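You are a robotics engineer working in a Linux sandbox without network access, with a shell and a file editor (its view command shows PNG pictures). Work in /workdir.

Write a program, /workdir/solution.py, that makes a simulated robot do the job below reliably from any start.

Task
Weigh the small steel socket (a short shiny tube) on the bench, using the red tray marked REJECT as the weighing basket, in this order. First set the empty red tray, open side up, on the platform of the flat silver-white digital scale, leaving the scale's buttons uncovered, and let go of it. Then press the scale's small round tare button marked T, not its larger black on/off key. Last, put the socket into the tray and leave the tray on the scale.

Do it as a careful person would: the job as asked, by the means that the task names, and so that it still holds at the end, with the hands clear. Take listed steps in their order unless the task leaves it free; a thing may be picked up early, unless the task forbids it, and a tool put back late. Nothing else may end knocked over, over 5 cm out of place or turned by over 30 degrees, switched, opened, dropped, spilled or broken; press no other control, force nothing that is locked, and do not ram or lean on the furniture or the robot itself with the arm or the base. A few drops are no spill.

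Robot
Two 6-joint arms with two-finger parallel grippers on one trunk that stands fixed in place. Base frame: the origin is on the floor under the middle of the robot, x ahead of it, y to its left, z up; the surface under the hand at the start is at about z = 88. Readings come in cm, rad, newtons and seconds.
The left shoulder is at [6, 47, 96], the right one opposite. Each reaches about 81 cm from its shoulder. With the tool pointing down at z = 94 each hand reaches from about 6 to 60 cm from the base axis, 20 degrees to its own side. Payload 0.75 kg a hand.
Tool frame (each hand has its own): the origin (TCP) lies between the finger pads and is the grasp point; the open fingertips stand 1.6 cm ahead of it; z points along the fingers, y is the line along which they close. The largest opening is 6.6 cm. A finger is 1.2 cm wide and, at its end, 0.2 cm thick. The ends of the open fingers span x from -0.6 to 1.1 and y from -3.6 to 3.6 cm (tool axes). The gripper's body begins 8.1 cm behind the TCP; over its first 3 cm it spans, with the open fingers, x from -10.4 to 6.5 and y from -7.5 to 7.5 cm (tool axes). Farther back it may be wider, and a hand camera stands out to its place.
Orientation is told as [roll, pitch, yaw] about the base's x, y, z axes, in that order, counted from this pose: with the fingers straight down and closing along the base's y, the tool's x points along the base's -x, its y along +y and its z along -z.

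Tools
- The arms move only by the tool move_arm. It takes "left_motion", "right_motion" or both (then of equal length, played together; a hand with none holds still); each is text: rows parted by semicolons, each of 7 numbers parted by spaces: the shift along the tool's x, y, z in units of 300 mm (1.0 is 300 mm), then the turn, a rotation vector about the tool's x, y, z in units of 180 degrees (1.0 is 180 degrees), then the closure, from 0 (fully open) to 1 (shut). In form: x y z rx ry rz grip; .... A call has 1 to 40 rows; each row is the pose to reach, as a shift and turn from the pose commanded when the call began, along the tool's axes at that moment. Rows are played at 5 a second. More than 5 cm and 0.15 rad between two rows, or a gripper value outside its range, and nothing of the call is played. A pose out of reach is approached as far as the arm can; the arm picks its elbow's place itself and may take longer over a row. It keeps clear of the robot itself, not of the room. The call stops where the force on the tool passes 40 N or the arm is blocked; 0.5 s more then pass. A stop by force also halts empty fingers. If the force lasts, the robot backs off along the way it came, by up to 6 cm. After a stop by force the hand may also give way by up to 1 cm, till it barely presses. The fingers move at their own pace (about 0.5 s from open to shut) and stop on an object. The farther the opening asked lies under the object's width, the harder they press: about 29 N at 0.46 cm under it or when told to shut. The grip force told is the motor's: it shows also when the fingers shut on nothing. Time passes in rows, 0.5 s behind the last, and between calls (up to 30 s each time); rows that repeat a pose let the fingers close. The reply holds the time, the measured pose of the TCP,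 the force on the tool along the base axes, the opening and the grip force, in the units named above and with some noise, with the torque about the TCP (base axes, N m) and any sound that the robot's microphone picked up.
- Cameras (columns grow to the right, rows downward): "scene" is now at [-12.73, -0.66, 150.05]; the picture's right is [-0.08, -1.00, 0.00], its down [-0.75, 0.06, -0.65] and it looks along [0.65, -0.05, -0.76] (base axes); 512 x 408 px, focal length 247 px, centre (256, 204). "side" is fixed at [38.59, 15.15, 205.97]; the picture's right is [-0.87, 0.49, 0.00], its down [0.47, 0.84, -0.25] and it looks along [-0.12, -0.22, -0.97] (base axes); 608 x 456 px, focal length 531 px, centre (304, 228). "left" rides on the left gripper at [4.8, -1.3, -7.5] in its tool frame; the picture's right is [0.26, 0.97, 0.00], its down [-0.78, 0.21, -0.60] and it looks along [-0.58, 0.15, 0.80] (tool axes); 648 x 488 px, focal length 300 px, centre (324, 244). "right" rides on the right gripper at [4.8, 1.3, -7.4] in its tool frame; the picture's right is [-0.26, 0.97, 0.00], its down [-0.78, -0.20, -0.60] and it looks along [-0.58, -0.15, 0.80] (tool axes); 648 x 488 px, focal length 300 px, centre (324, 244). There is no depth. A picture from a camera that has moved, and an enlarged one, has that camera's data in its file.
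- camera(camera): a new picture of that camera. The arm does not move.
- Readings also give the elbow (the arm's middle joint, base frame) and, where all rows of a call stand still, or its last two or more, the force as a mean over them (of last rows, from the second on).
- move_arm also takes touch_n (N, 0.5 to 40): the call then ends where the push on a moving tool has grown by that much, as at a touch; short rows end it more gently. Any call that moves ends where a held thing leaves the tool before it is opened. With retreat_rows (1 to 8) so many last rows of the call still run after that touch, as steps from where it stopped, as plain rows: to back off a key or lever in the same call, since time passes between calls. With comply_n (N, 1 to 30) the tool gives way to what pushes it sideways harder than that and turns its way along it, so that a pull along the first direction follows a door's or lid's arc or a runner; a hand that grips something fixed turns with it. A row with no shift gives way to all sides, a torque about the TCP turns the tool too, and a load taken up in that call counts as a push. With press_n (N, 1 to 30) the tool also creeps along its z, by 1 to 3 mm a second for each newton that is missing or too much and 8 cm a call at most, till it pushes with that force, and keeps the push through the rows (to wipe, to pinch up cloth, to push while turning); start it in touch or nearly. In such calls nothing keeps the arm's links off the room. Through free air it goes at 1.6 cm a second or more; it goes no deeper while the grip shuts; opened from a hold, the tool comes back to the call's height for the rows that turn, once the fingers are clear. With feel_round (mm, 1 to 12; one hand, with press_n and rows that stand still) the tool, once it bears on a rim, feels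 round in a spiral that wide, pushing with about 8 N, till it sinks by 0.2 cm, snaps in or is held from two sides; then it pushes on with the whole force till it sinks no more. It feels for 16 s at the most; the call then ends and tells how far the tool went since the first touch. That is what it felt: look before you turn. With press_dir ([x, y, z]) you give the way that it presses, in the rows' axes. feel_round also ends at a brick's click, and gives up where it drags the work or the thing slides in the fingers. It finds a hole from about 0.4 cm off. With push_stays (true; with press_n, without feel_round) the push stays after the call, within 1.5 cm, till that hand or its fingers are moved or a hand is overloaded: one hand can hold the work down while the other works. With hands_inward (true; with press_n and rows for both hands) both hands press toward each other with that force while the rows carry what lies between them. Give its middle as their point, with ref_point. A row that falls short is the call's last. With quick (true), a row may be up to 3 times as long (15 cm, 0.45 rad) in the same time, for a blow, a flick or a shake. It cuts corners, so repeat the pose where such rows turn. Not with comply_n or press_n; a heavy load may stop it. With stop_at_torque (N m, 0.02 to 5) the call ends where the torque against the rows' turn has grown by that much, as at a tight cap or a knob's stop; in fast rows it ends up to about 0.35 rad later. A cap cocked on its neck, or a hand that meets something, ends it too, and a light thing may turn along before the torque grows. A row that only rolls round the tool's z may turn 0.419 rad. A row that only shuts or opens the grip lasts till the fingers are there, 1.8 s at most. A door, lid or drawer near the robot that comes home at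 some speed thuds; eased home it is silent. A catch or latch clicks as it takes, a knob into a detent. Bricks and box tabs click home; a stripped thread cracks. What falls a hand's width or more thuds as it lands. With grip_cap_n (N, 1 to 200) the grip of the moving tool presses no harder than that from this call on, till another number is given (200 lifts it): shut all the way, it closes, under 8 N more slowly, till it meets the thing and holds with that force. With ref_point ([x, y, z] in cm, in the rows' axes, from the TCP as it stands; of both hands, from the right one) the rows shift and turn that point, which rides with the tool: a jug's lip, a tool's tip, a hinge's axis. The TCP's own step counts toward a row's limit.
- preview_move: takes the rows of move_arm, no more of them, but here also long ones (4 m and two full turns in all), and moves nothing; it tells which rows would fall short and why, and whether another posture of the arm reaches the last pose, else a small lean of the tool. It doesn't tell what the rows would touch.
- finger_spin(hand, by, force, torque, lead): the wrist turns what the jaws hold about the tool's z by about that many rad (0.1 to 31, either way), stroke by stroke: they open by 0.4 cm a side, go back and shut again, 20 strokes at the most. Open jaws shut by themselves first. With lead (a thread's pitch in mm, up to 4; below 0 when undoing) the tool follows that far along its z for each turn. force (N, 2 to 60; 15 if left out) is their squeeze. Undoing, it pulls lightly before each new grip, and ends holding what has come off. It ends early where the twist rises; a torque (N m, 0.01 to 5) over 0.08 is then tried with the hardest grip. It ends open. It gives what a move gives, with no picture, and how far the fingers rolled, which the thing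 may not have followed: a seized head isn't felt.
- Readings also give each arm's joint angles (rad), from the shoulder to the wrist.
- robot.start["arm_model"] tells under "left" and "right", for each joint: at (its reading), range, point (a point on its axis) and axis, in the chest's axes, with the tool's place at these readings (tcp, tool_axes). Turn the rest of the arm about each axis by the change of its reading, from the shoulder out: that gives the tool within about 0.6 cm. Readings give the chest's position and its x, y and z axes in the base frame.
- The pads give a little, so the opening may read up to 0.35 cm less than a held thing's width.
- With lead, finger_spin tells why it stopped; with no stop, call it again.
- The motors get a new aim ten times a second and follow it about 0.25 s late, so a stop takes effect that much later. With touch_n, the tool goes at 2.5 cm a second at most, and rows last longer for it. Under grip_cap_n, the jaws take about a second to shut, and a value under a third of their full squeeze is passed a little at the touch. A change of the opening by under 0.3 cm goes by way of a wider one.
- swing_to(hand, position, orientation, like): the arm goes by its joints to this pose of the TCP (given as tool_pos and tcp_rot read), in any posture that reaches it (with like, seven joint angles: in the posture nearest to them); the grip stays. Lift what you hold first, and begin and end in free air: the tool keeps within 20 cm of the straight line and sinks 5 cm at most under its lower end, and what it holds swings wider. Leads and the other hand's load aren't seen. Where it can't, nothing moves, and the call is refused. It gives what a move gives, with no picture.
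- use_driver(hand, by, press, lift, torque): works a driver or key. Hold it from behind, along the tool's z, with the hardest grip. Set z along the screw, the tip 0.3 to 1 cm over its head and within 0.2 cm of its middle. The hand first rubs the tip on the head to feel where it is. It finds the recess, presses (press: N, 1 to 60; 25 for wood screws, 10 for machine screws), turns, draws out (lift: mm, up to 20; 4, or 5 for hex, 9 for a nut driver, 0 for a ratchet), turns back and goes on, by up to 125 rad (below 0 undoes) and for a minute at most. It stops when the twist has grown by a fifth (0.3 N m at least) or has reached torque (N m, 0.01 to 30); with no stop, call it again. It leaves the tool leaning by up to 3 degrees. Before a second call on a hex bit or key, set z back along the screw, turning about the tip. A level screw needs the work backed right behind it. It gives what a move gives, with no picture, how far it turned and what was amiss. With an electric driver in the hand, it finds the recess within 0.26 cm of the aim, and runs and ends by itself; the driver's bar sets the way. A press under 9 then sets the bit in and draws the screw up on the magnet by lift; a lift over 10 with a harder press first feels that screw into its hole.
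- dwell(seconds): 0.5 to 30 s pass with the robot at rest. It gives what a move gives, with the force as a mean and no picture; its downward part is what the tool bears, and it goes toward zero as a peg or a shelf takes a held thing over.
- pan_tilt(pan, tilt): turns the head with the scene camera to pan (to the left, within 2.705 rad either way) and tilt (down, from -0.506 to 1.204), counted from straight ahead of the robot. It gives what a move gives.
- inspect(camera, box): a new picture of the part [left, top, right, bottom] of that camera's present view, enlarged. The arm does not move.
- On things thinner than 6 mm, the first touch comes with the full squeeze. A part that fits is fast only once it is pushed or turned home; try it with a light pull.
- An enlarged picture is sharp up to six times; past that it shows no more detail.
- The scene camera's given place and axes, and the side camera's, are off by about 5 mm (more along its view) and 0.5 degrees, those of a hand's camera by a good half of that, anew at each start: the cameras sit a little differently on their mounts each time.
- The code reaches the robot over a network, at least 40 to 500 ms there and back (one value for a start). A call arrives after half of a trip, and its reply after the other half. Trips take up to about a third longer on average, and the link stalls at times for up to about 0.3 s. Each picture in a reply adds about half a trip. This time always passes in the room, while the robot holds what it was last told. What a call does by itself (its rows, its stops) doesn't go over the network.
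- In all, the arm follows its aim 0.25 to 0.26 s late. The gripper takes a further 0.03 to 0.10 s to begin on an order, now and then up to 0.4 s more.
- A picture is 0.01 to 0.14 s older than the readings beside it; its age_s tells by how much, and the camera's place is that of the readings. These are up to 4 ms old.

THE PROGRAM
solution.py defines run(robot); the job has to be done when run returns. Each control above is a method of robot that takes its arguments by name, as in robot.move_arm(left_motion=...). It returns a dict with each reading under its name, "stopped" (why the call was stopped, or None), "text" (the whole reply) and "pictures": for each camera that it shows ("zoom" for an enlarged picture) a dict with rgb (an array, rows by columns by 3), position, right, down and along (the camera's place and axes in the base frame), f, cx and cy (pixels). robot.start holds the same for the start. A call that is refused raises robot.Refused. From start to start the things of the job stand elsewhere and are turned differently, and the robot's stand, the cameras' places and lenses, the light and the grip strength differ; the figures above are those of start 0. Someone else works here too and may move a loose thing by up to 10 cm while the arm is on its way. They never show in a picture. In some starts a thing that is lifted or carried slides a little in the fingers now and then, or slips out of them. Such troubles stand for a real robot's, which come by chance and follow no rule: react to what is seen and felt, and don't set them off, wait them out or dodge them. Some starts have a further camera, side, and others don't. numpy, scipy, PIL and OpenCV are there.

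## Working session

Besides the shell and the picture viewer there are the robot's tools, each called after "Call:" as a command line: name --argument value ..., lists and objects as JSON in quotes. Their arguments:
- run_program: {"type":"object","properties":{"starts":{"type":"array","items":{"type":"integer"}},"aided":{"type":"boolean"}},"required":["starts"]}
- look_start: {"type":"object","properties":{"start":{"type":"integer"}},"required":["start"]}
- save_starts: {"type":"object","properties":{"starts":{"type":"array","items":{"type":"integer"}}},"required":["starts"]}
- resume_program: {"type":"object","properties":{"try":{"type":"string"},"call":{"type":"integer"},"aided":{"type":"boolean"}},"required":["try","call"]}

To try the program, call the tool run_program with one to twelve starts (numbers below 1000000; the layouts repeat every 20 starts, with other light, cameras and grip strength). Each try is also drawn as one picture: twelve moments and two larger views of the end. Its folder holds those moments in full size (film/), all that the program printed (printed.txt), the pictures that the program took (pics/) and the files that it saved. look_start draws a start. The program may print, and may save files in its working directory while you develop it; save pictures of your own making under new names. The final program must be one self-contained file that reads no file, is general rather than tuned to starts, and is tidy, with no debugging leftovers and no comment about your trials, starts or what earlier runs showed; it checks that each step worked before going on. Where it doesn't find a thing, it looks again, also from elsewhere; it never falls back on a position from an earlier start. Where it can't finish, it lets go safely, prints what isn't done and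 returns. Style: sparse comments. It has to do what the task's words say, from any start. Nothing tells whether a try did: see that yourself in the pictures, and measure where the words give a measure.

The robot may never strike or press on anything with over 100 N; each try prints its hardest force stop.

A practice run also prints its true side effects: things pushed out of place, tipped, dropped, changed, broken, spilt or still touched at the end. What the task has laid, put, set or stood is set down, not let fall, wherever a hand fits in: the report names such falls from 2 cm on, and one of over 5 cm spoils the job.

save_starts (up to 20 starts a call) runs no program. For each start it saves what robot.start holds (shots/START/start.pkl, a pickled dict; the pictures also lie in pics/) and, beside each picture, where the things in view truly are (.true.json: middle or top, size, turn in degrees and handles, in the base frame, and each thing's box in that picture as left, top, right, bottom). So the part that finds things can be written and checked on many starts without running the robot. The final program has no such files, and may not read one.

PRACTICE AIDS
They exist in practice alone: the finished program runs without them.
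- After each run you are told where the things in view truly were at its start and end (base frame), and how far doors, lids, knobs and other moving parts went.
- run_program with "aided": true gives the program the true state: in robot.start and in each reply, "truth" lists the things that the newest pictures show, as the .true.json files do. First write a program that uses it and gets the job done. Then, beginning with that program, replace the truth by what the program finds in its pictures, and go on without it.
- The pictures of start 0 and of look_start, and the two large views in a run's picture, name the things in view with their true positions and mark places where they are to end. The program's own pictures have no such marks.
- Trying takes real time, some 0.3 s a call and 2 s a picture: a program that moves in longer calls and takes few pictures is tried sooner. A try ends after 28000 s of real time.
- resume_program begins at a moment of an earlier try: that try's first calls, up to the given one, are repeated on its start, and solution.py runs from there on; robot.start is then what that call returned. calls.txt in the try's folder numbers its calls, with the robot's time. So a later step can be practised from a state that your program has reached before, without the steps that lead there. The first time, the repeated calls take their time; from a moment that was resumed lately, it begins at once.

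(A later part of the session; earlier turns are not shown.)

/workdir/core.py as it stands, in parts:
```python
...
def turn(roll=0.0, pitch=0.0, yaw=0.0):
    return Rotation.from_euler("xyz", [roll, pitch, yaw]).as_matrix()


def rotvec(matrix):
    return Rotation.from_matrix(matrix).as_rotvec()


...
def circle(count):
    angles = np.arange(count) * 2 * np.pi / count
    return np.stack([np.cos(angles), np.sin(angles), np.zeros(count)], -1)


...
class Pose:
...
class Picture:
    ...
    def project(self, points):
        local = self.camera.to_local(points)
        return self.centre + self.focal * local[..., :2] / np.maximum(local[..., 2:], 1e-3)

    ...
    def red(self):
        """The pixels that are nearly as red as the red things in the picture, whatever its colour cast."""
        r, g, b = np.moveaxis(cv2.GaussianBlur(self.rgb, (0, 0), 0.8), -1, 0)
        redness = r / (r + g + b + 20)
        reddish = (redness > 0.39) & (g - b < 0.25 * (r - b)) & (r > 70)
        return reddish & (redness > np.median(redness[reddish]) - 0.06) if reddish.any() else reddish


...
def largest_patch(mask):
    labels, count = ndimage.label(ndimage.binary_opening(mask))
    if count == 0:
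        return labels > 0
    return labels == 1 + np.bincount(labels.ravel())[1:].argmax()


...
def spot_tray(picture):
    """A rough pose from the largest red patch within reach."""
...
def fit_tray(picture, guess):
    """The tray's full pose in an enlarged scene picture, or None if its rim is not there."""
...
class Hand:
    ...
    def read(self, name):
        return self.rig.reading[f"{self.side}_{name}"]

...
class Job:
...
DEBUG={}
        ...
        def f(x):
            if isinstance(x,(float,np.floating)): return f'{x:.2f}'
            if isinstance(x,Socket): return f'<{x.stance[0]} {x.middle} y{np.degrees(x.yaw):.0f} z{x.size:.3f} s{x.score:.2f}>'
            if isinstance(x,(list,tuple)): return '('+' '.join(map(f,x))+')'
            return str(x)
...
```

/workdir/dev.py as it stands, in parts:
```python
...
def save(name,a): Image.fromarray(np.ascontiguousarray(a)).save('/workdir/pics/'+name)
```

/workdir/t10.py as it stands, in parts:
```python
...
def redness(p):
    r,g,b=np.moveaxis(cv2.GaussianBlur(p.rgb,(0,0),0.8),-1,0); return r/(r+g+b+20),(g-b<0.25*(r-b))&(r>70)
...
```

View /workdir/pics/m.png

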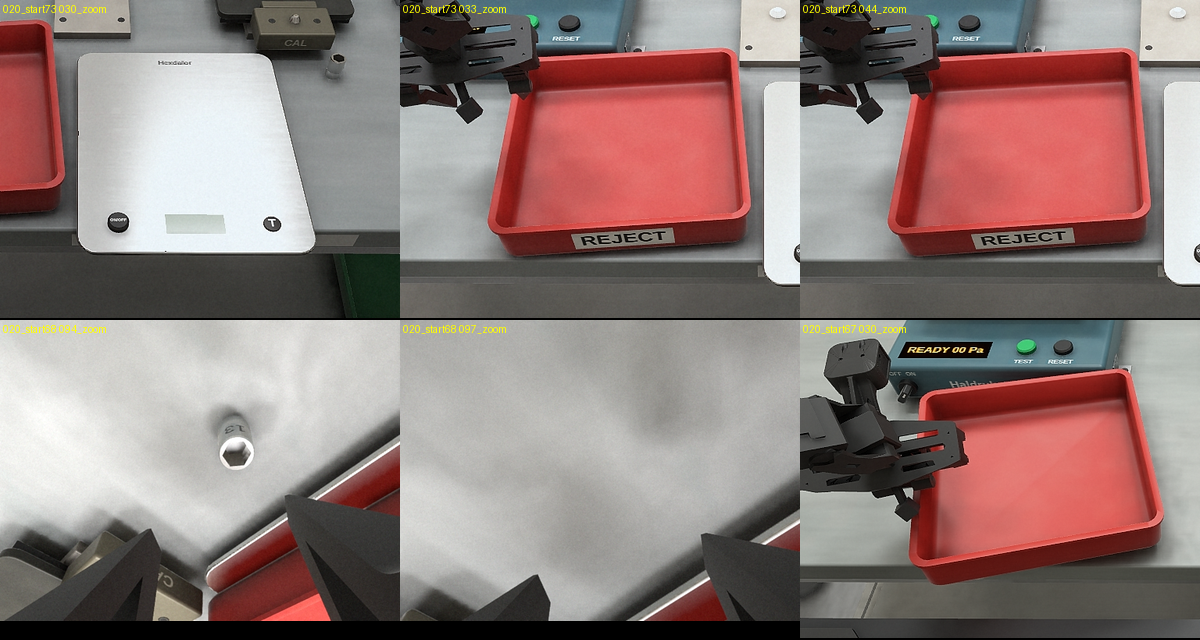

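```bash
cd /workdir && md5sum solution.py final_v2.py && wc -l src/* solution.py && cat src/b_tray.py && cat t19.py
```

```text
f159da38adcf48775193c0e48fdff3fc  solution.py
f159da38adcf48775193c0e48fdff3fc  final_v2.py
   155 src/a_base.py
   109 src/b_tray.py
    66 src/c_scale.py
    37 src/d1_round.py
   170 src/d2_socket.py
   170 src/e_rig.py
   439 src/f_job.py
  1117 solution.py
  2263 total


# ---- Seeing the tray. Its pose is that of the middle of its rim. ----

def largest_patch(mask):
    labels, count = ndimage.label(ndimage.binary_opening(mask))
    if count == 0:
        return labels > 0
    return labels == 1 + np.bincount(labels.ravel())[1:].argmax()


def convex_outline(mask):
    """The pixels of a mask's border that lie on its convex hull, and which of them face down."""
    hull = np.zeros(mask.shape, np.uint8)
    if mask.any():
        cv2.fillConvexPoly(hull, cv2.convexHull(np.argwhere(mask)[:, ::-1].astype(np.int32)), 1)
    border = mask & ~ndimage.binary_erosion(mask, border_value=1)
    border &= ~ndimage.binary_erosion(hull, iterations=3, border_value=1)
    rows, cols = np.nonzero(border)
    rise, across = np.gradient(ndimage.gaussian_filter(hull.astype(float), 4))
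    faces_down = -rise[rows, cols] > 0.6 * np.abs(across[rows, cols])
    return np.c_[cols, rows].astype(float)[::2], faces_down[::2]


def off_rim(picture, pixels, tray):
    return box_distance(picture.on_plane(pixels, tray), TRAY_HALF, TRAY_CORNER)


def off_silhouette(picture, pixels, tray):
    foot = box_distance(picture.on_plane(pixels, tray, -TRAY_HEIGHT), TRAY_FOOT_HALF, TRAY_CORNER)
    return np.minimum(off_rim(picture, pixels, tray), foot)


def rim_points():
    """Points round the rim's outer edge and their outward normals, side by side."""
    straight = TRAY_HALF - TRAY_CORNER
    bend = np.radians([30, 10] + [0] * 26 + [10, 30]) * np.repeat([-1, 1], 15)
    normals = np.c_[np.cos(bend), np.sin(bend), np.zeros(30)]
    along = np.clip(np.linspace(-1.16, 1.16, 30), -1, 1) * straight
    points = np.c_[np.full(30, straight), along, np.zeros(30)] + TRAY_CORNER * normals
    quarters = [turn(yaw=k * np.pi / 2).T for k in range(4)]
    return np.vstack([points @ q for q in quarters]), np.vstack([normals @ q for q in quarters])


def spot_tray(picture):
    """A rough pose from the largest red patch within reach."""
    grid = ground_grid((40, 0), (30, 70), 0.5, BENCH_Z + TRAY_HEIGHT / 2)
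    patch = largest_patch(picture.sample(picture.red().astype(np.float32), grid) > 0.5)
    if patch.sum() * 0.25 < TRAY_HALF ** 2:
        return None
    centre, _, degrees = cv2.minAreaRect(grid[patch][:, :2].astype(np.float32))
    return Pose(at_height(centre, BENCH_Z + TRAY_HEIGHT), turn(yaw=wrap(np.radians(degrees), np.pi / 2)))


def fit_tray(picture, guess):
    """The tray's full pose in an enlarged scene picture, or None if its rim is not there."""
    red = largest_patch(picture.red())
    if red.sum() < 3000:
        return None
    light = np.percentile(picture.gray[red], 90)
    shade = np.clip(np.where(red, picture.gray, 0) / light, 0.4, None)

    def refit(pose, misses, scale):
        def residuals(change):
            return np.r_[misses(pose.nudged(change)), 0.1 * scale * change[:3], scale * change[3:]]
        return pose.nudged(robust_fit(residuals, 6, scale))

    # The scale mirrors the near wall, so on that side only the lit rim is trusted.
    far, down = convex_outline(red)
    far = far[~down]
    near, down = convex_outline(largest_patch(cv2.GaussianBlur(shade, (0, 0), 1) > 0.75))
    near = near[down]
    pose = guess
    for scale in (1.5, 0.3):
        pose = refit(pose, lambda p: np.r_[off_silhouette(picture, far, p), off_rim(picture, near, p)], scale)

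    outer, normals = rim_points()
    points, normals = np.r_[outer, outer - TRAY_RIM * normals], np.r_[-normals, normals]
    inset = np.repeat([0.0, TRAY_RIM], len(outer))
    for reach in (0.9, 0.5):
        pixels, rise = picture.edges(shade, pose.to_base(points), normals @ pose.rot.T, reach, 0.1)
        seen = rise > 0.1
        pose = refit(pose, lambda p: off_rim(picture, pixels[seen], p) + inset[seen], 0.08)
    good = seen & (np.abs(off_rim(picture, pixels, pose) + inset) < 0.15)
    sides = good.reshape(2, 4, -1).any(0).sum(1)
    DEBUG.update(pixels=pixels, good=good, outline=np.r_[far, near], sides=sides, rms=np.median(np.abs(off_rim(picture, pixels, pose) + inset)[good]))
    if sides.min() < 3 or sides.sum() < 65 or pose.tilt > 0.6:
        return None
    return Pose(pose.pos, pose.rot @ turn(yaw=wrap(pose.yaw, np.pi / 2) - pose.yaw))


def fit_wall(picture, tray):
    """The tray, shifted sideways and turned so that its left wall lies where a hand's camera sees it."""
    pixels, _ = convex_outline(largest_patch(picture.red()))
    local = picture.on_plane(pixels, tray)
    on_wall = (np.abs(local[:, 0]) < 8) & (np.abs(local[:, 1] - TRAY_HALF) < 5)
    pixels = pixels[on_wall & (picture.rays(pixels)[:, 2] < 0)]
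    if len(pixels) < 25:
        return None
    middle = np.array([0, TRAY_HALF, 0])

    def moved(change):
        rot = turn(yaw=change[1]) @ tray.rot
        return Pose(tray.to_base(middle + [0, change[0], 0]) - rot @ middle, rot)

    change = robust_fit(lambda c: np.r_[off_silhouette(picture, pixels, moved(c)), 0.05 * c[0], c[1]], 2, 0.2)
    fits = np.abs(off_silhouette(picture, pixels, moved(change))) < 0.2
    DEBUG.update(outline=pixels, change=change, fits=fits.mean())
    return moved(change) if fits.mean() > 0.6 and abs(change[1]) < 0.25 else None
import json
from core import *
from PIL import Image
def load(run,t):
    d=json.load(open(f'runs/{run}/pics/{t}.json')); d['rgb']=np.array(Image.open(f'runs/{run}/pics/{t}.png').convert('RGB')); return Picture(d)
g=Pose(np.array([40.9,15.0,93.4]),turn(yaw=np.radians(5)))
for t in ('022_zoom','033_zoom','039_zoom'):
    tr=fit_tray(load('020_start73',t),g); print(t,tr and (tr.pos.round(2),np.degrees(rotvec(tr.rot)).round(1)),DEBUG['sides'])
```

```bash
cd /workdir && cat src/f_job.py
```

```text
# ---- The job. ----

def foot_corners(tray):
    return tray.to_base(ground_grid((0, 0), (TRAY_FOOT_HALF,) * 2, 2 * TRAY_FOOT_HALF, -TRAY_HEIGHT)).reshape(-1, 3)


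def well_placed(tray, scale, settled=False):
    """Whether the tray stands flat on the platform with both buttons free. Once settled it may shift a little."""
    least_free, most_off = (1.2, [2.6, 2.6, 1.05]) if settled else (1.35, [1.6, 1.6, 0.9])
    buttons = scale.to_base([[BUTTON_ROW, side * BUTTON_GAP / 2, 0] for side in (-1, 1)])
    free = box_distance(tray.to_local(buttons), TRAY_HALF, TRAY_CORNER).min()
    off = scale.to_local(tray.pos) - TRAY_PLACE
    note("placed? off", off, "free", free, "yaw", np.degrees(tray.yaw - scale.yaw), "tilt", np.degrees(tray.tilt))
    return free > least_free and np.all(np.abs(off) < most_off) and tray.tilt < 0.035


def socket_grasp(socket, heading, above=0.0):
    rot = turn(pitch=-0.2, yaw=heading) @ DOWN
    pads = socket.middle + (0.25 if socket.lying else -1.0) * UP
    return Pose(pads - rot @ [0.25, 0, 0.6] + above * UP, rot)


def best_heading(hand, socket, others, tray):
    """The heading within reach at which the open fingers keep farthest from other things."""
    def merit(heading):
        grasp = socket_grasp(socket, heading)
        room = box_distance(others @ turn(yaw=heading), np.array([1.0, 4.0]), 0.5).min(initial=2.5)
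        at_rim = grasp.to_base([[x, y, -4.5] for x in (-1.5, 4.0) for y in (-3.5, 0.0, 3.5)])
        by_tray = box_distance(tray.to_local(at_rim), TRAY_HALF, TRAY_CORNER).min(initial=1.5)
        strain = max(0.0, 2.0 - hand.spare_reach(grasp))
        awkward = 3 * abs(np.sin(heading - socket.yaw)) if socket.lying else abs(heading + 0.3 * hand.sign)
        return room + by_tray - 0.4 * awkward - 3 * strain

    middle = -0.65 * hand.sign
    turns = socket.yaw + np.array([0, np.pi / 2]) if socket.lying else np.radians(np.arange(0, 180, 10))
    return max(middle + wrap(turns - middle, np.pi), key=merit)


class Job:
    def __init__(self, robot):
        self.rig = Rig(robot)
        self.left, self.right = self.rig.left, self.rig.right
        self.tray = self.scale = None
        self.placed = self.tared = self.loaded = self.tray_held = False
        self.socket_near = self.right.home.pos
        self.socket_held_at = self.first_view = None

    def to_do(self):
        steps = ("set the tray on the scale", "press the tare button", "put the socket into the tray")
        return [step for step, done in zip(steps, (self.placed, self.tared, self.loaded)) if not done]

    def work(self):
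        """Look with the hands clear, do the first step that is not done, and look again."""
        self.park()
        self.rig.turn_head(*HEAD_VIEWS[0])
        self.left.look()
        self.right.look()
        self.find_tray()
        self.rig.trim_scene(self.tray)
        tries = Counter()

        def attempt(step):
            tries[step] += 1
            if tries[step] > MOST_TRIES:
                raise Failure(f"{step} failed {MOST_TRIES} times")
            return tries[step]

        while True:
            self.park()
            self.find_tray()
            self.find_scale()
            self.placed = well_placed(self.tray, self.scale, settled=self.placed)
            if not self.placed:
                self.tared = self.tared and self.loaded
                attempt("placing the tray")
                self.place_tray()
            elif not self.tared:
                self.tared = self.press_tare(force=min(7.5 + 1.5 * attempt("pressing the tare button"), 16))
            else:
                socket = self.find_socket()
                self.loaded = self.support(socket.middle) > SCALE_TOP
                if self.loaded:
                    return self.park()
                attempt("moving the socket")
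                self.load_socket(socket)

    def park(self):
        for hand in (self.left, self.right):
            hand.park()

    def stop_safely(self):
        for hand in (self.left, self.right):
            try:
                self.let_go(hand)
                hand.park()
            except Exception as reason:
                print(f"The {hand.side} hand could not be drawn back: {reason}.")

    def let_go(self, hand):
        """Lower whatever the hand holds till it rests, open, and lift the hand off."""
        if hand.holds(*SOCKET_HOLD) and self.socket_held_at is not None:
            self.lower_socket(hand)
            hand.set_opening(hand.read("opening") + 2)
        elif hand.holds(*TRAY_HOLD) and self.tray_held:
            self.lower_tray()
            hand.set_opening(FULL_OPENING)
        elif hand.holds(TRAY_HOLD[0], FULL_OPENING):
            hand.set_opening(FULL_OPENING)
        hand.rise_to(TRAVEL_Z - 1)

    def support(self, place):
        """The height of what lies under a place."""
        if box_distance(self.tray.to_local(place), TRAY_HALF, TRAY_CORNER) < 0:
            return SCALE_TOP + TRAY_FLOOR
        return SCALE_TOP if box_distance(self.scale.to_local(place), SCALE_HALF, 1.5) < 0 else BENCH_Z

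    def views(self):
        """Whole pictures of the bench: as the head stands, then from other angles."""
        yield self.rig.scene()
        for pan, tilt in HEAD_VIEWS[1:] + HEAD_VIEWS[:1]:
            self.rig.turn_head(pan, tilt)
            yield self.rig.wide

    # -- The tray and the scale --

    def see_tray(self, guess):
        tray = fit_tray(self.rig.scene(guess.pos - 2 * UP, TRAY_HALF + 6), guess)
        note("tray", tray and (tray.pos.round(2), np.degrees(rotvec(tray.rot)).round(1)), DEBUG.get("sides"))
        return tray

    def find_tray(self):
        for view in self.views():
            guess = spot_tray(view)
            tray = guess and self.see_tray(guess)
            if tray:
                self.tray = tray
                return
        raise Failure("the red tray was not found")

    def find_scale(self):
        for view in self.views():
            for place in ([self.scale.pos] if self.scale else []) + spot_scale(view):
                scale = fit_scale(self.rig.scene(place, 19), place)
                if scale:
                    note("scale", scale.pos, np.degrees(scale.yaw), DEBUG["gap"], np.array(DEBUG["sizes"]))
                    self.scale = scale
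                    return
            # A tray that is out of place may hide the buttons.
            if self.scale and not well_placed(self.tray, self.scale):
                return
        raise Failure("the scale was not found")

    def place_tray(self):
        self.tray_held = self.grasp_tray()
        if self.tray_held:
            self.carry_tray()
        self.let_go(self.left)
        self.tray_held = False

    def grasp_tray(self):
        """Take the middle of the left wall, with the wrist leaning back to gain reach."""
        hand = self.left

        def grasp(tray, above=0.0):
            return Pose(tray.to_base([0, TRAY_WALL_AT, above - 1.3]), tray.rot @ turn(pitch=-0.5) @ DOWN)

        def in_place():
            now = self.see_tray(self.tray)
            return now is not None and np.linalg.norm(now.pos - self.tray.pos) < 1.5

        hand.grip = 0.0
        hand.travel(grasp(self.tray, 8.5))
        wall = self.tray
        for above in (5.0, 0.0):
            wall = fit_wall(hand.look(), wall) if in_place() else None
            note("wall", wall is not None, DEBUG.get("change"), DEBUG.get("fits"))
            if wall is None:
                return False
            hand.reach(grasp(wall, above), **({} if above else {"touch_n": 10}))
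        if hand.pose.pos[2] > grasp(wall, 1.2).pos[2] or not in_place():
            return False
        hand.set_opening(0)
        return hand.holds(*TRAY_HOLD)

    def steer_tray(self, goal, step):
        """Move the held tray towards a pose and see where it got; False if it is no longer held."""
        hand, tray = self.left, self.tray
        aim = Pose(goal.to_base(tray.to_local(hand.aim.pos)), goal.rot @ tray.rot.T @ hand.aim.rot)
        if hand.spare_reach(aim) < 0.3:
            note("OUT OF REACH", aim.pos)
            return False
        before = hand.pose
        hand.move(aim, step, rest=2)
        after = hand.pose
        expected = Pose(after.to_base(before.to_local(tray.pos)), after.rot @ before.rot.T @ tray.rot)
        self.tray = self.see_tray(expected) or expected
        return hand.holds(*TRAY_HOLD)

    def carry_tray(self):
        self.tray = self.see_tray(self.tray) or self.tray
        height = SCALE_TOP + TRAY_HEIGHT + 2.0
        level = turn(yaw=wrap(self.scale.yaw, np.pi / 2))

        # Held by one wall the tray droops, so it is lifted with its free side raised.
        lifted = Pose(at_height(self.tray.pos - [1.0, 0, 0], height + 1.5), turn(roll=-0.08, yaw=self.tray.yaw))
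        if not self.steer_tray(lifted, 0.8):
            return
        if abs(self.tray.to_local(self.left.pose.pos)[0]) > 6 or self.tray.tilt > 0.35:
            return

        way = [TRAY_ENTRY, TRAY_PLACE] if self.scale.to_local(self.tray.pos)[1] > TRAY_ENTRY[1] + 2 else [TRAY_PLACE]
        for point in way:
            stop = Pose(at_height(self.scale.to_base(point), height), level)
            for _ in range(4):
                sags = foot_corners(self.tray)[:, 2].min() < SCALE_TOP + 1.0
                raised = Pose(at_height(self.tray.pos, height + 0.5), turn(yaw=self.tray.yaw))
                if not (self.steer_tray(raised, 0.8) if sags else self.steer_tray(stop, 1.2)):
                    return
                if np.linalg.norm((self.tray.pos - stop.pos)[:2]) < 3:
                    break
            else:
                return

        self.scale = fit_scale(self.rig.scene(self.scale.pos, 19), self.scale.pos) or self.scale
        goal = Pose(self.scale.to_base(TRAY_PLACE), level)
        for _ in range(4):
            if not self.steer_tray(goal.shifted(0.9 * UP), 0.6):
                return
            if np.abs(foot_corners(self.tray) - foot_corners(goal))[:, :2].max() < 0.6:
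                break
        self.steer_tray(goal.shifted(-0.25 * UP), 0.4)

    def lower_tray(self):
        for _ in range(3):
            over_scale = box_distance(self.scale.to_local(self.tray.pos), SCALE_HALF, 0) < TRAY_FOOT_HALF
            under = SCALE_TOP if over_scale else BENCH_Z
            gaps = foot_corners(self.tray)[:, 2] - under
            note("gaps", gaps)
            rest = Pose(at_height(self.tray.pos, under + TRAY_HEIGHT - 0.25), turn(yaw=self.tray.yaw))
            if (gaps.mean() < 0.35 and gaps.max() < 0.8) or not self.steer_tray(rest, 0.4):
                return

    # -- The tare button --

    def press_tare(self, force):
        """Press with the shut fingertips, leaning away from the tray; True if the button clicked."""
        hand = self.right
        rot = self.scale.rot @ turn(pitch=-0.35) @ DOWN

        def over(button, back, above=0.0):
            return Pose(button - rot @ [0.55, 0, FINGER_CORNER[2] + back] + above * UP, rot)

        button = tare_button(self.scale)
        hand.grip = 1.0
        hand.travel(over(button, 9))
        for half, back, above in ((7, 4.5, 0), (2.5, 0.8, 1.0), (2.5, 0, 1.0)):
            seen = sight_tare(hand.look(button, half), button)
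            note("tare", seen, DEBUG.get("button"))
            if seen is None or np.linalg.norm(seen - tare_button(self.scale)) > 5:
                hand.move(over(button, 9), step=2.0)
                return False
            button = seen
            hand.reach(over(button, back, above))
        hand.reach(over(button, 0, -1.2), step=0.3, touch_n=force)
        clicked = "click" in self.rig.heard
        hand.move(over(button, 9), step=2.0)
        return clicked

    # -- The socket --

    def nearer_hand(self, place):
        return self.left if place[1] > 0 else self.right

    def look_from_above(self, place, half):
        hand = self.nearer_hand(place)
        (self.left if hand is self.right else self.right).park()
        stand = Pose(at_height(place - [7.5, 0, 0], TRAVEL_Z), DOWN)
        while hand.spare_reach(stand) < 2:
            stand = stand.shifted(0.02 * at_height(hand.shoulder - stand.pos, 0))
        hand.grip = 0.0
        hand.travel(stand)
        return hand.look(place + SOCKET_RADIUS * UP, half)

    def sockets_in(self, picture, foot, half, stances, sizes=(1.0,)):
        """Matches, stance by stance, but for the tare button, which is as round and as wide as the socket."""
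        for stance in stances:
            for match in match_sockets(picture, foot, half, stance, sizes):
                spot = picture.on_level(picture.project(match.middle), TARE_TOP)
                if np.linalg.norm(spot - tare_button(self.scale)) > 1.8:
                    yield match

    def find_socket(self):
        """Search from the head, and then from above with a hand."""
        self.first_view = self.first_view or self.rig.wide
        for look in (self.rig.scene, self.look_from_above):
            for search in (self.socket_in_tray, self.socket_moved, self.socket_on_bench, self.socket_on_scale):
                socket = search(look)
                if socket:
                    return socket
        raise Failure("the socket was not found")

    def socket_in_tray(self, look):
        floor = at_height(self.tray.pos, SCALE_TOP + TRAY_FLOOR)
        picture = look(floor, TRAY_HALF)
        for socket in self.sockets_in(picture, floor, TRAY_HALF, STANCES):
            note("in tray?", socket, lies_in_tray(picture, socket, self.tray), DEBUG["red"])
            if lies_in_tray(picture, socket, self.tray):
                return socket
        return None

    def socket_moved(self, look):
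        """Look at the spots that have changed since the first search."""
        wide = self.rig.wide
        for pixel in changed_spots(self.first_view, wide):
            level = self.support(wide.on_level(pixel, SCALE_TOP + SOCKET_RADIUS + 0.5))
            foot = at_height(wide.on_level(pixel, level + SOCKET_RADIUS), level)
            note("changed", foot)
            for socket in self.sockets_in(look(foot, 6), foot, 2.5, STANCES):
                note("moved", socket)
                if self.support(socket.middle) <= SCALE_TOP:
                    return socket
        return None

    def socket_on_bench(self, look):
        places = [np.array([x, y, BENCH_Z]) for x in (30, 50) for y in range(-60, 61, 20)]
        places.sort(key=lambda place: np.linalg.norm((place - self.socket_near)[:2]))
        pictures = {}
        for stance, (number, place) in itertools.product(("upright", "lying"), enumerate(places)):
            picture = pictures[number] = pictures.get(number) or look(place, 12)
            for socket in self.sockets_in(picture, place, 11, [stance]):
                note("on bench?", socket, self.support(socket.middle), stands_free(picture, socket), DEBUG["free"])
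                if self.support(socket.middle) == BENCH_Z and stands_free(picture, socket):
                    return socket
        return None

    def socket_on_scale(self, look):
        """Look along the two strips of the scale that the tray leaves free."""
        for place in self.scale.to_base([[0, -SCALE_HALF[1], 0], [BUTTON_ROW, 0, 0]]):
            for socket in self.sockets_in(look(place, 14), place, 13, SOCKET_HOLES):
                note("on scale?", socket, self.support(socket.middle))
                if self.support(socket.middle) == SCALE_TOP and socket.score > 0.55:
                    return socket
        return None

    def load_socket(self, socket):
        hand = self.nearer_hand(socket.middle)
        self.park()
        self.socket_near = socket.middle
        if self.grasp_socket(hand, socket):
            self.socket_held_at = hand.pose.pos[2] - socket.foot[2]
            self.loaded = self.carry_socket(hand)
            self.socket_near = hand.pose.pos
        self.let_go(hand)
        self.socket_held_at = None

    def grasp_socket(self, hand, socket):
        """Close in step by step, going on only while the hand's camera sees the socket where it was."""
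        def sight(half, stances, sizes=(0.93, 1.0, 1.07)):
            picture = hand.look(socket.middle, half + 1.5)
            match = next(self.sockets_in(picture, socket.foot, half, stances, sizes), None)
            note(*(("sight", match, match.ranged(picture)) if match else ("NO SIGHT", DEBUG["matches"][:2])))
            return match and match.ranged(picture)

        others = neighbours(self.rig.scene(socket.middle, 10), socket, self.scale, self.tray)
        hand.grip = 1 - 4.6 / FULL_OPENING
        hand.travel(socket_grasp(socket, best_heading(hand, socket, others, self.tray), 9))
        stances = sorted(STANCES, key=lambda stance: stance != socket.stance or socket.lying)
        socket = sight(5.5, stances, (0.87, 0.93, 1.0, 1.07, 1.15))
        if socket is None:
            return False
        heading = best_heading(hand, socket, others, self.tray)
        note("heading", np.degrees(heading))
        for above in (4.5, 2.5):
            socket = hand.reach(socket_grasp(socket, heading, above)) and sight(2.5, [socket.stance])
            if not socket:
                return False
        hand.reach(socket_grasp(socket, heading), step=0.5, touch_n=8)
        for corrections in range(4):
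            socket = sight(2.5, [socket.stance])
            if socket is None:
                return False
            goal = socket_grasp(socket, heading)
            miss = (goal.pos - hand.pose.pos) @ goal.rot
            note("miss", miss)
            if np.all(np.abs(miss) < np.add([0.4, 0.5, 0.5], 0.15 * corrections)):
                hand.set_opening(0)
                return hand.holds(*SOCKET_HOLD)
            if hand.read("ft_force")[2] > 15:
                break
            hand.reach(Pose(hand.pose.pos + goal.rot @ np.clip(miss, -1.0, [1.0, 1.0, 0.7]), goal.rot), rest=2)
        return False

    def carry_socket(self, hand):
        """Bring the socket over the rim to just above the tray's floor; False if it is lost on the way."""
        rest = SCALE_TOP + TRAY_FLOOR + self.socket_held_at
        height = rest + TRAY_HEIGHT + 2.0

        def go(goal):
            for _ in range(3):
                arrived = hand.move(goal, step=1.8)
                if arrived or not hand.holds(*SOCKET_HOLD):
                    return hand.holds(*SOCKET_HOLD)
            raise Failure("the way of the socket is blocked")

        def over_tray():
            away = at_height(self.tray.pos - hand.shoulder, 0)
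            spot = self.tray.pos - 3.5 * away / np.linalg.norm(away)
            return Pose(at_height(spot, height), turn(pitch=-0.2, yaw=np.arctan2(away[1], away[0])) @ DOWN)

        if not go(Pose(at_height(hand.aim.pos, height), hand.aim.rot)):
            return False
        sag = np.clip(height - hand.pose.pos[2], 0, 3)
        if not (go(hand.aim.shifted(sag * UP)) and go(over_tray())):
            return False
        self.tray = self.see_tray(self.tray) or self.tray
        return go(over_tray().shifted((rest + 2.0 - height) * UP))

    def lower_socket(self, hand):
        """Go down till the socket rests. An early touch may be the joints' friction, so it is tried again."""
        rest = self.support(hand.pose.pos) + self.socket_held_at
        for _ in range(3):
            hand.move(Pose(at_height(hand.aim.pos, rest - 0.7), hand.aim.rot), step=0.3, touch_n=5)
            note("set down at", hand.pose.pos[2] - rest)
            if hand.pose.pos[2] < rest + 0.4:
                return
            hand.move(hand.aim.shifted(-0.6 * UP))


def run(robot):
    job = Job(robot)
    try:
        job.work()
    except Exception as reason:
        job.stop_safely()
        print(f"Stopped: {reason}. Not done: {', '.join(job.to_do()) or 'the last check'}.")
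    else:
        print("Done: the tray is on the scale, the scale was tared and the socket is in the tray.")
```

```bash
cd /workdir && cat src/a_base.py && cat t18.py && python3 t19.py && cat build.py && cat b2.sh
```

```text
"""Weigh a socket: set the red tray on the scale, press tare, put the socket into the tray."""
import itertools
from collections import Counter
from dataclasses import dataclass, replace

import cv2
import numpy as np
from scipy import ndimage
from scipy.optimize import least_squares, minimize
from scipy.spatial.transform import Rotation

# Lengths are in cm, angles in rad.
BENCH_Z = 88.0

TRAY_HALF, TRAY_FOOT_HALF, TRAY_HEIGHT, TRAY_CORNER = 12.95, 12.4, 5.0, 1.8
TRAY_RIM, TRAY_FLOOR, TRAY_WALL_AT = 0.75, 0.4, 12.3

SCALE_HALF = np.array([14.5, 12.0])
SCALE_TOP = BENCH_Z + 1.8
BUTTON_ROW, BUTTON_GAP = -11.1, 15.6
TARE_RADIUS, TARE_TOP = 0.9, SCALE_TOP + 0.3

SOCKET_RADIUS, SOCKET_LENGTH = 0.92, 2.8
STANCES = ("upright", "inverted", "lying")
SOCKET_HOLES = {"upright": (6, 1.32), "inverted": (4, 0.97)}  # corners, width across the flats
SOCKET_MIDDLE = {"upright": SOCKET_LENGTH, "inverted": SOCKET_LENGTH, "lying": SOCKET_RADIUS}

FULL_OPENING = 6.6
FINGER_CORNER = np.array([0.85, 0.08, 1.6])
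TRAY_HOLD, SOCKET_HOLD = (0.12, 1.2), (1.2, 3.2)  # openings that tell a hold

# The tray goes a little behind the platform's middle, off the buttons, and towards the hand that holds it.
TRAY_PLACE = np.array([4.1, 2.8, TRAY_HEIGHT])
TRAY_ENTRY = np.array([2.3, 20.0, TRAY_HEIGHT])
TRAVEL_Z = BENCH_Z + 17
HEAD_VIEWS = [(0.0, 0.9), (0.35, 0.85), (-0.35, 0.85), (0.0, 1.05)]
MOST_TRIES = 8

DOWN = np.diag([-1.0, 1.0, -1.0])
UP = np.array([0.0, 0.0, 1.0])


class Failure(Exception):
    pass


def turn(roll=0.0, pitch=0.0, yaw=0.0):
    return Rotation.from_euler("xyz", [roll, pitch, yaw]).as_matrix()


def rotvec(matrix):
    return Rotation.from_matrix(matrix).as_rotvec()


def wrap(angle, period):
    return (angle + period / 2) % period - period / 2


def at_height(point, z):
    return np.array([point[0], point[1], z])


def circle(count):
    angles = np.arange(count) * 2 * np.pi / count
    return np.stack([np.cos(angles), np.sin(angles), np.zeros(count)], -1)


def box_distance(points, half, corner):
    """Signed distance of points (x, y) from a rounded rectangle about the origin."""
    q = np.abs(points[..., :2]) - (half - corner)
    return np.linalg.norm(np.maximum(q, 0), axis=-1) + np.minimum(q.max(-1), 0) - corner


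@dataclass
class Pose:
    pos: np.ndarray
    rot: np.ndarray

    def to_base(self, points):
        return self.pos + np.asarray(points, float) @ self.rot.T

    def to_local(self, points):
        return (np.asarray(points, float) - self.pos) @ self.rot

    def shifted(self, shift):
        return Pose(self.pos + shift, self.rot)

    def nudged(self, change):
        return Pose(self.pos + change[:3], Rotation.from_rotvec(change[3:]).as_matrix() @ self.rot)

    @property
    def yaw(self):
        return np.arctan2(self.rot[1, 0], self.rot[0, 0])

    @property
    def tilt(self):
        return np.arccos(np.clip(abs(self.rot[2, 2]), 0, 1))


class Picture:
    def __init__(self, data):
        self.rgb = np.asarray(data["rgb"], np.float32)
        self.gray = self.rgb.mean(-1)
        axes = np.stack([data["right"], data["down"], data["along"]], -1)
        self.camera = Pose(np.array(data["position"], float), Rotation.from_matrix(axes).as_matrix())
        self.focal = data["f"]
        self.centre = np.array([data["cx"], data["cy"]]) - 0.5

    def project(self, points):
        local = self.camera.to_local(points)
        return self.centre + self.focal * local[..., :2] / np.maximum(local[..., 2:], 1e-3)

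    def rays(self, pixels):
        flat = (np.asarray(pixels, float) - self.centre) / self.focal
        return np.concatenate([flat, np.ones_like(flat[..., :1])], -1) @ self.camera.rot.T

    def on_level(self, pixels, z):
        rays = self.rays(pixels)
        return self.camera.pos + rays * (z - self.camera.pos[2]) / rays[..., 2:]

    def on_plane(self, pixels, pose, z=0.0):
        """Where the pixels' rays meet the plane at local height z of a pose, in its axes."""
        eye, rays = pose.to_local(self.camera.pos), self.rays(pixels) @ pose.rot
        return eye + rays * (z - eye[2]) / rays[..., 2:]

    def sample(self, channel, points):
        pixels = self.project(points)
        return ndimage.map_coordinates(channel, [pixels[..., 1], pixels[..., 0]], order=1, cval=np.nan)

    def edges(self, channel, points, normals, reach, blur):
        """Pixel and height of the channel's largest step up along each normal."""
        steps = np.arange(-reach, reach + 1e-6, blur / 3)
        lines = points[:, None] + steps[:, None] * normals[:, None]
        rise = ndimage.gaussian_filter1d(self.sample(channel, lines), 3, order=1, mode="nearest")
        rise = np.nan_to_num(rise) * 3 * np.sqrt(2 * np.pi)
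        best = (rise * (1 - 0.3 * (steps / reach) ** 2)).argmax(1)
        rows = np.arange(len(points))
        return self.project(lines[rows, best]), rise[rows, best]

    def red(self):
        """The pixels that are nearly as red as the red things in the picture, whatever its colour cast."""
        r, g, b = np.moveaxis(cv2.GaussianBlur(self.rgb, (0, 0), 0.8), -1, 0)
        redness = r / (r + g + b + 20)
        reddish = (redness > 0.39) & (g - b < 0.25 * (r - b)) & (r > 70)
        return reddish & (redness > np.median(redness[reddish]) - 0.06) if reddish.any() else reddish


def ground_grid(centre, half, step, z):
    x = np.arange(-half[0], half[0] + 1e-6, step) + centre[0]
    y = np.arange(-half[1], half[1] + 1e-6, step) + centre[1]
    return np.stack(np.broadcast_arrays(x[:, None], y[None, :], z), -1)


def robust_fit(residuals, count, scale):
    return least_squares(residuals, np.zeros(count), loss="cauchy", f_scale=scale).x
import sys,json,glob,os
from core import *
from PIL import Image
for run in sys.argv[1:]:
    out=[]; last=None
    for f in sorted(glob.glob(f'runs/{run}/pics/*_zoom.json')):
        d=json.load(open(f))
        if d['position'][2]<140: continue
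        d['rgb']=np.array(Image.open(f[:-4]+'png').convert('RGB')); p=Picture(d)
        try: g=spot_tray(p); tr=g and fit_tray(p,g)
        except Exception: tr=None
        if tr and (last is None or np.abs(tr.pos-last).max()>0.25):
            last=tr.pos; out.append(f'{os.path.basename(f)[:3]}:{tr.pos[0]:.1f},{tr.pos[1]:.1f},{tr.pos[2]:.1f}/{np.degrees(tr.yaw):.0f}')
    print(run,' '.join(out))
022_zoom (array([40.94, 14.96, 93.34]), array([ 0.4, -0.1,  4.7])) [30 30 30 30]
033_zoom (array([46.58, 15.2 , 87.17]), array([ 1., -7.,  5.])) [29 11 29 30]
039_zoom (array([40.92, 14.96, 93.36]), array([ 0.4, -0.1,  4.7])) [30 30 30 30]
import glob,sys,re
src=''.join(open(f).read() for f in sorted(glob.glob('/workdir/src/*.py')))
open('/workdir/core.py','w').write(src+open('/workdir/devwrap.txt').read())
if __name__=='__main__':
    if sys.argv[1]=='dev': out=open('/workdir/core.py').read()+(open(sys.argv[2]).read() if len(sys.argv)>2 else '')
    else: out=''.join(l for l in src.splitlines(True) if not re.match(r'\s*(note\(|DEBUG[.\[])',l))
    compile(out,'solution.py','exec'); open('/workdir/solution.py','w').write(out)
python3 brief.py $1 | sed 's/ | in:[li][0-9.]* False [0-9.]*//g; s/Poff \[[^]]*\] free \([0-9.]*\) yaw [-0-9.]* tilt [0-9.]*/P\1/g; s/gaps \[[^]]*\]/g/g; s/ | on:[ul][0-9.]* [0-9.]* False [0-9.]*//g' | cut -c1-${2:-900}
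```

```bash
cd /workdir && cat > t20.py <<'E'
import json
from core import *
from PIL import Image
def load(run,t):
    d=json.load(open(f'runs/{run}/pics/{t}.json')); d['rgb']=np.array(Image.open(f'runs/{run}/pics/{t}.png').convert('RGB')); return Picture(d)
g=Pose(np.array([40.9,15.0,93.4]),turn(yaw=np.radians(5)))
ims=[]
for t in ('033_zoom','039_zoom'):
    p=load('020_start73',t); tr=fit_tray(p,g)
    im=p.rgb.astype(np.uint8).copy()
    for q in DEBUG['outline']: cv2.circle(im,tuple(np.round(q).astype(int)),1,(0,255,255),-1)
    for q,ok in zip(DEBUG['pixels'],DEBUG['good']): cv2.circle(im,tuple(np.round(q).astype(int)),2,(0,255,0) if ok else (0,0,255),-1)
    ims.append(im); print(im.shape)
h=max(i.shape[0] for i in ims)
Image.fromarray(np.hstack([np.pad(i,((0,h-i.shape[0]),(0,0),(0,0))) for i in ims])).save('pics/m.png')
E
python3 t20.py; ls runs | wc -l; ls runs/*/pics/*_zoom.json | wc -l; nproc
```

```text
(408, 512, 3)
(408, 512, 3)
105
4309
2
```

View /workdir/pics/m.png

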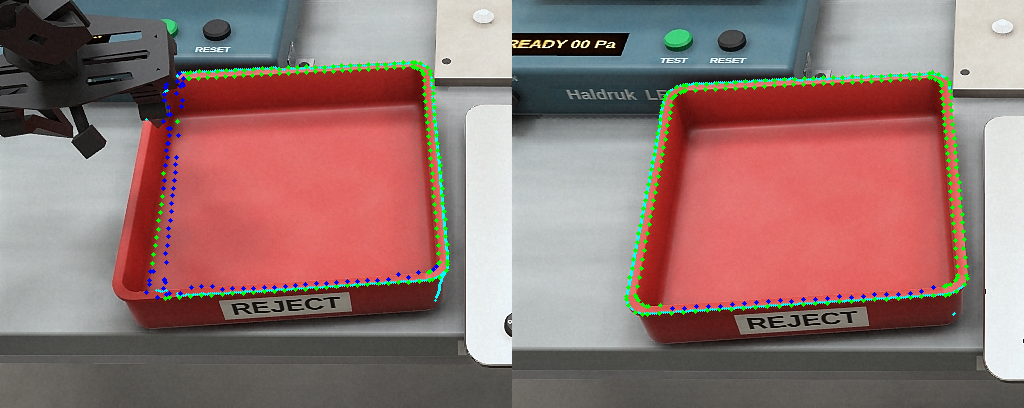

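```bash
cd /workdir && cat > t21.py <<'E'
import json
from core import *
from PIL import Image
def load(run,t):
    d=json.load(open(f'runs/{run}/pics/{t}.json')); d['rgb']=np.array(Image.open(f'runs/{run}/pics/{t}.png').convert('RGB')); return Picture(d)
ims=[]
for t in ('033_zoom','039_zoom'):
    p=load('020_start73',t)
    m=p.red(); l=largest_patch(m)
    im=p.rgb.astype(np.uint8).copy(); im[m]=(im[m]*0.4+np.array([0,0,150])).astype(np.uint8); im[l]=(p.rgb[l]*0.4+np.array([0,150,0])).astype(np.uint8)
    ims.append(im)
    r,g,b=np.moveaxis(cv2.GaussianBlur(p.rgb,(0,0),0.8),-1,0); redness=r/(r+g+b+20)
    print(np.median(redness[m])); print(redness[230,110:175].round(2)); print(p.rgb[230,110:175:4].astype(int).tolist())
Image.fromarray(np.hstack(ims)).save('pics/m.png')
E
python3 t21.py
```

```text
0.5016576
[0.32 0.32 0.32 0.32 0.32 0.31 0.31 0.31 0.32 0.32 0.33 0.36 0.42 0.48
 0.5  0.5  0.5  0.5  0.5  0.51 0.52 0.56 0.61 0.63 0.64 0.64 0.65 0.66
 0.67 0.67 0.67 0.67 0.67 0.67 0.66 0.65 0.65 0.65 0.65 0.65 0.66 0.65
 0.64 0.62 0.61 0.59 0.57 0.54 0.51 0.49 0.49 0.48 0.48 0.48 0.48 0.47
 0.47 0.48 0.48 0.48 0.48 0.47 0.48 0.48 0.48]
[[146, 148, 147], [142, 146, 144], [140, 142, 142], [163, 98, 96], [189, 85, 83], [187, 82, 78], [144, 34, 28], [138, 25, 23], [132, 26, 23], [134, 28, 26], [121, 23, 18], [137, 37, 31], [153, 64, 64], [160, 78, 77], [168, 83, 83], [178, 88, 89], [179, 88, 87]]
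0.49971235
[0.32 0.32 0.32 0.32 0.32 0.32 0.32 0.32 0.32 0.32 0.32 0.32 0.32 0.32
 0.33 0.35 0.39 0.45 0.48 0.49 0.49 0.49 0.5  0.5  0.51 0.54 0.59 0.63
 0.64 0.64 0.65 0.65 0.65 0.65 0.65 0.65 0.66 0.66 0.66 0.66 0.67 0.67
 0.66 0.66 0.66 0.65 0.64 0.63 0.62 0.6  0.58 0.55 0.52 0.51 0.5  0.49
 0.49 0.48 0.48 0.48 0.48 0.48 0.48 0.48 0.48]
[[183, 187, 186], [180, 183, 184], [177, 180, 180], [176, 178, 178], [216, 162, 162], [230, 113, 110], [232, 103, 100], [177, 43, 39], [173, 40, 36], [165, 36, 33], [150, 27, 26], [140, 28, 25], [145, 36, 31], [166, 66, 66], [189, 91, 91], [200, 97, 97], [210, 104, 105]]
```

View /workdir/pics/m.png

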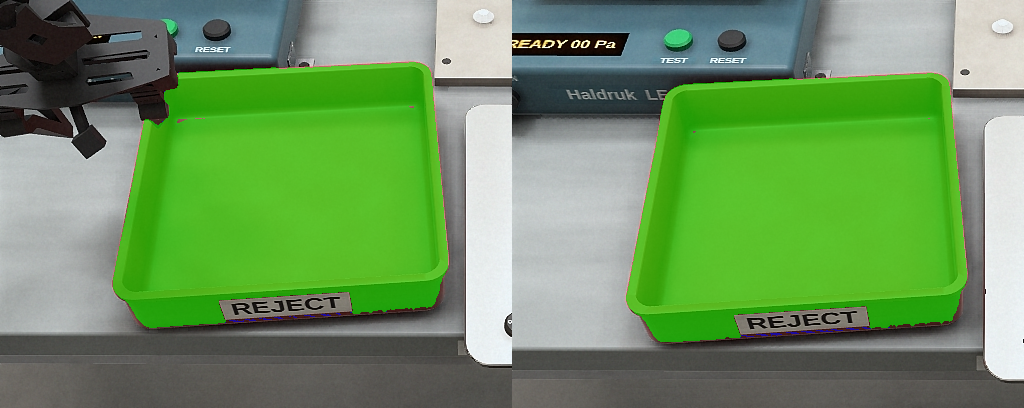

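```bash
cd /workdir && cp -r src src_v5 && python3 build.py dev && cp core.py core_old.py && python3 - <<'E'
p='src/b_tray.py'; s=open(p).read()
s=s.replace("return np.c_[cols, rows].astype(float)[::2], faces_down[::2]","return np.c_[cols, rows].astype(float), faces_down")
s=s.replace("if len(pixels) < 25:","if len(pixels) < 50:")
open(p,'w').write(s)
E
python3 build.py dev && cp final_v2.py solution.py && python3 t19.py && cat > t22.py <<'E'
import sys,json,glob,os,pickle,time
import core, core_old
import numpy as np
from PIL import Image
from multiprocessing import Pool
def one(f):
    d=json.load(open(f))
    if d['position'][2]<140: return None
    d['rgb']=np.array(Image.open(f[:-4]+'png').convert('RGB'))
    res=[]
    for m in (core_old,core):
        p=m.Picture(d)
        try:
            g=m.spot_tray(p)
            if not g: return None
            c=p.project(g.pos)
            if abs(c[0]-256)>70 or abs(c[1]-190)>70: return None
            t0=time.process_time(); tr=m.fit_tray(p,g); dt=time.process_time()-t0
        except Exception as e: tr=None; dt=0
        res.append((tr and (tr.pos,np.degrees(m.rotvec(tr.rot))),m.DEBUG.get('sides'),dt))
    return f,res
if __name__=='__main__':
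    fs=sorted(glob.glob('runs/*/pics/*_zoom.json'))
    with Pool(2) as P: out=[r for r in P.map(one,fs,20) if r]
    pickle.dump(out,open('t22.pkl','wb')); print(len(out))
E
OMP_NUM_THREADS=1 OPENBLAS_NUM_THREADS=1 timeout 570 python3 t22.py; md5sum solution.py
```

```text
022_zoom (array([40.94, 14.96, 93.34]), array([ 0.4, -0.1,  4.7])) [30 30 30 30]
033_zoom (array([40.91, 14.96, 93.36]), array([ 0.4, -0. ,  4.7])) [27 23 30 30]
039_zoom (array([40.92, 14.96, 93.36]), array([ 0.4, -0.1,  4.7])) [30 30 30 30]
1899
f159da38adcf48775193c0e48fdff3fc  solution.py
```

```bash
cd /workdir && python3 - <<'E'
import pickle,numpy as np
out=pickle.load(open('t22.pkl','rb'))
both=[(f,a,b) for f,(a,b) in out if a[0] and b[0]]
print('both',len(both),'old only',sum(1 for f,(a,b) in out if a[0] and not b[0]),'new only',sum(1 for f,(a,b) in out if b[0] and not a[0]),'neither',sum(1 for f,(a,b) in out if not a[0] and not b[0]))
d=np.array([np.linalg.norm(a[0][0]-b[0][0]) for f,a,b in both]); print(np.percentile(d,[50,90,99,100]))
print('time',np.mean([a[2] for f,a,b in both]),np.mean([b[2] for f,a,b in both]))
for (f,a,b),x in zip(both,d):
    if x>0.25: print(f,a[0][0].round(1),a[1],b[0][0].round(1),b[1])
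for f,(a,b) in out:
    if bool(a[0])!=bool(b[0]): print('DIFF',f,a[0] and a[0][0].round(1),a[1],b[0] and b[0][0].round(1),b[1])
z=np.array([b[0][0][2] for f,(a,b) in out if b[0]]); print('z',np.percentile(z,[0,0.1,1,50,100]))
s=np.array([(b[1].min(),b[1].sum()) for f,(a,b) in out if b[0]]); print(np.percentile(s,[0,0.5,1,5,50],axis=0))
for f,(a,b) in out:
    if b[0] and (b[0][0][2]<91.8 or b[1].sum()<85): print('LOW',f,b[0][0].round(1),b[0][1].round(1),b[1])
E
```

```text
both 1640 old only 0 new only 0 neither 259
[4.55950812e-03 1.27406051e-02 3.00850898e-02 8.39842681e+00]
time 0.11675480150487795 0.12000295884512165
runs/018_start63/pics/125_zoom.json [47.6 -9.7 89.3] [21 30 29 10] [ 41.8 -10.   95.4] [19 30 30 17]
runs/020_start73/pics/033_zoom.json [46.6 15.2 87.2] [29 11 29 30] [40.9 15.  93.4] [27 23 30 30]
z [91.39906009 91.4179432  91.80668098 94.4127496  98.77583835]
[[  3.    86.  ]
 [  3.    88.  ]
 [  4.    89.39]
 [  4.    91.  ]
 [ 17.   105.  ]]
LOW runs/018_start53/pics/028_zoom.json [40.9 17.9 91.8] [ 0.4 -0.   5.5] [30 12 30 30]
LOW runs/018_start58/pics/018_zoom.json [39.6 27.7 91.8] [ 0.5 -0.  -3. ] [30 30 30 30]
LOW runs/018_start58/pics/022_zoom.json [39.6 27.7 91.8] [ 0.4 -0.  -3. ] [30 21 30 30]
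LOW runs/018_start58/pics/025_zoom.json [39.6 27.7 91.8] [ 0.5 -0.  -3. ] [30 17 30 30]
LOW runs/018_start58/pics/028_zoom.json [39.5 26.8 91.8] [ 0.5  0.  -3.2] [30 15 30 30]
LOW runs/019_start53/pics/011_zoom.json [40.8 17.6 91.8] [ 0.4 -0.   5.1] [30 30 30 30]
LOW runs/020_start71/pics/011_zoom.json [36.8 13.4 91.4] [ 0.   0.3 -3.2] [30 30 30 30]
LOW runs/020_start71/pics/013_zoom.json [36.8 13.4 91.4] [ 0.1  0.3 -3.2] [30 30 30 30]
LOW runs/020_start71/pics/018_zoom.json [36.8 13.4 91.4] [ 0.1  0.3 -3.2] [30 21 30 30]
LOW runs/020_start71/pics/022_zoom.json [36.8 13.4 91.4] [ 0.1  0.3 -3.2] [30 19 29 30]
LOW runs/020_start71/pics/025_zoom.json [36.8 13.4 91.4] [ 0.1  0.3 -3.3] [30 16 30 30]
LOW runs/020_start71/pics/028_zoom.json [36.8 13.  91.4] [ 0.   0.3 -3.4] [30 15 30 30]
```

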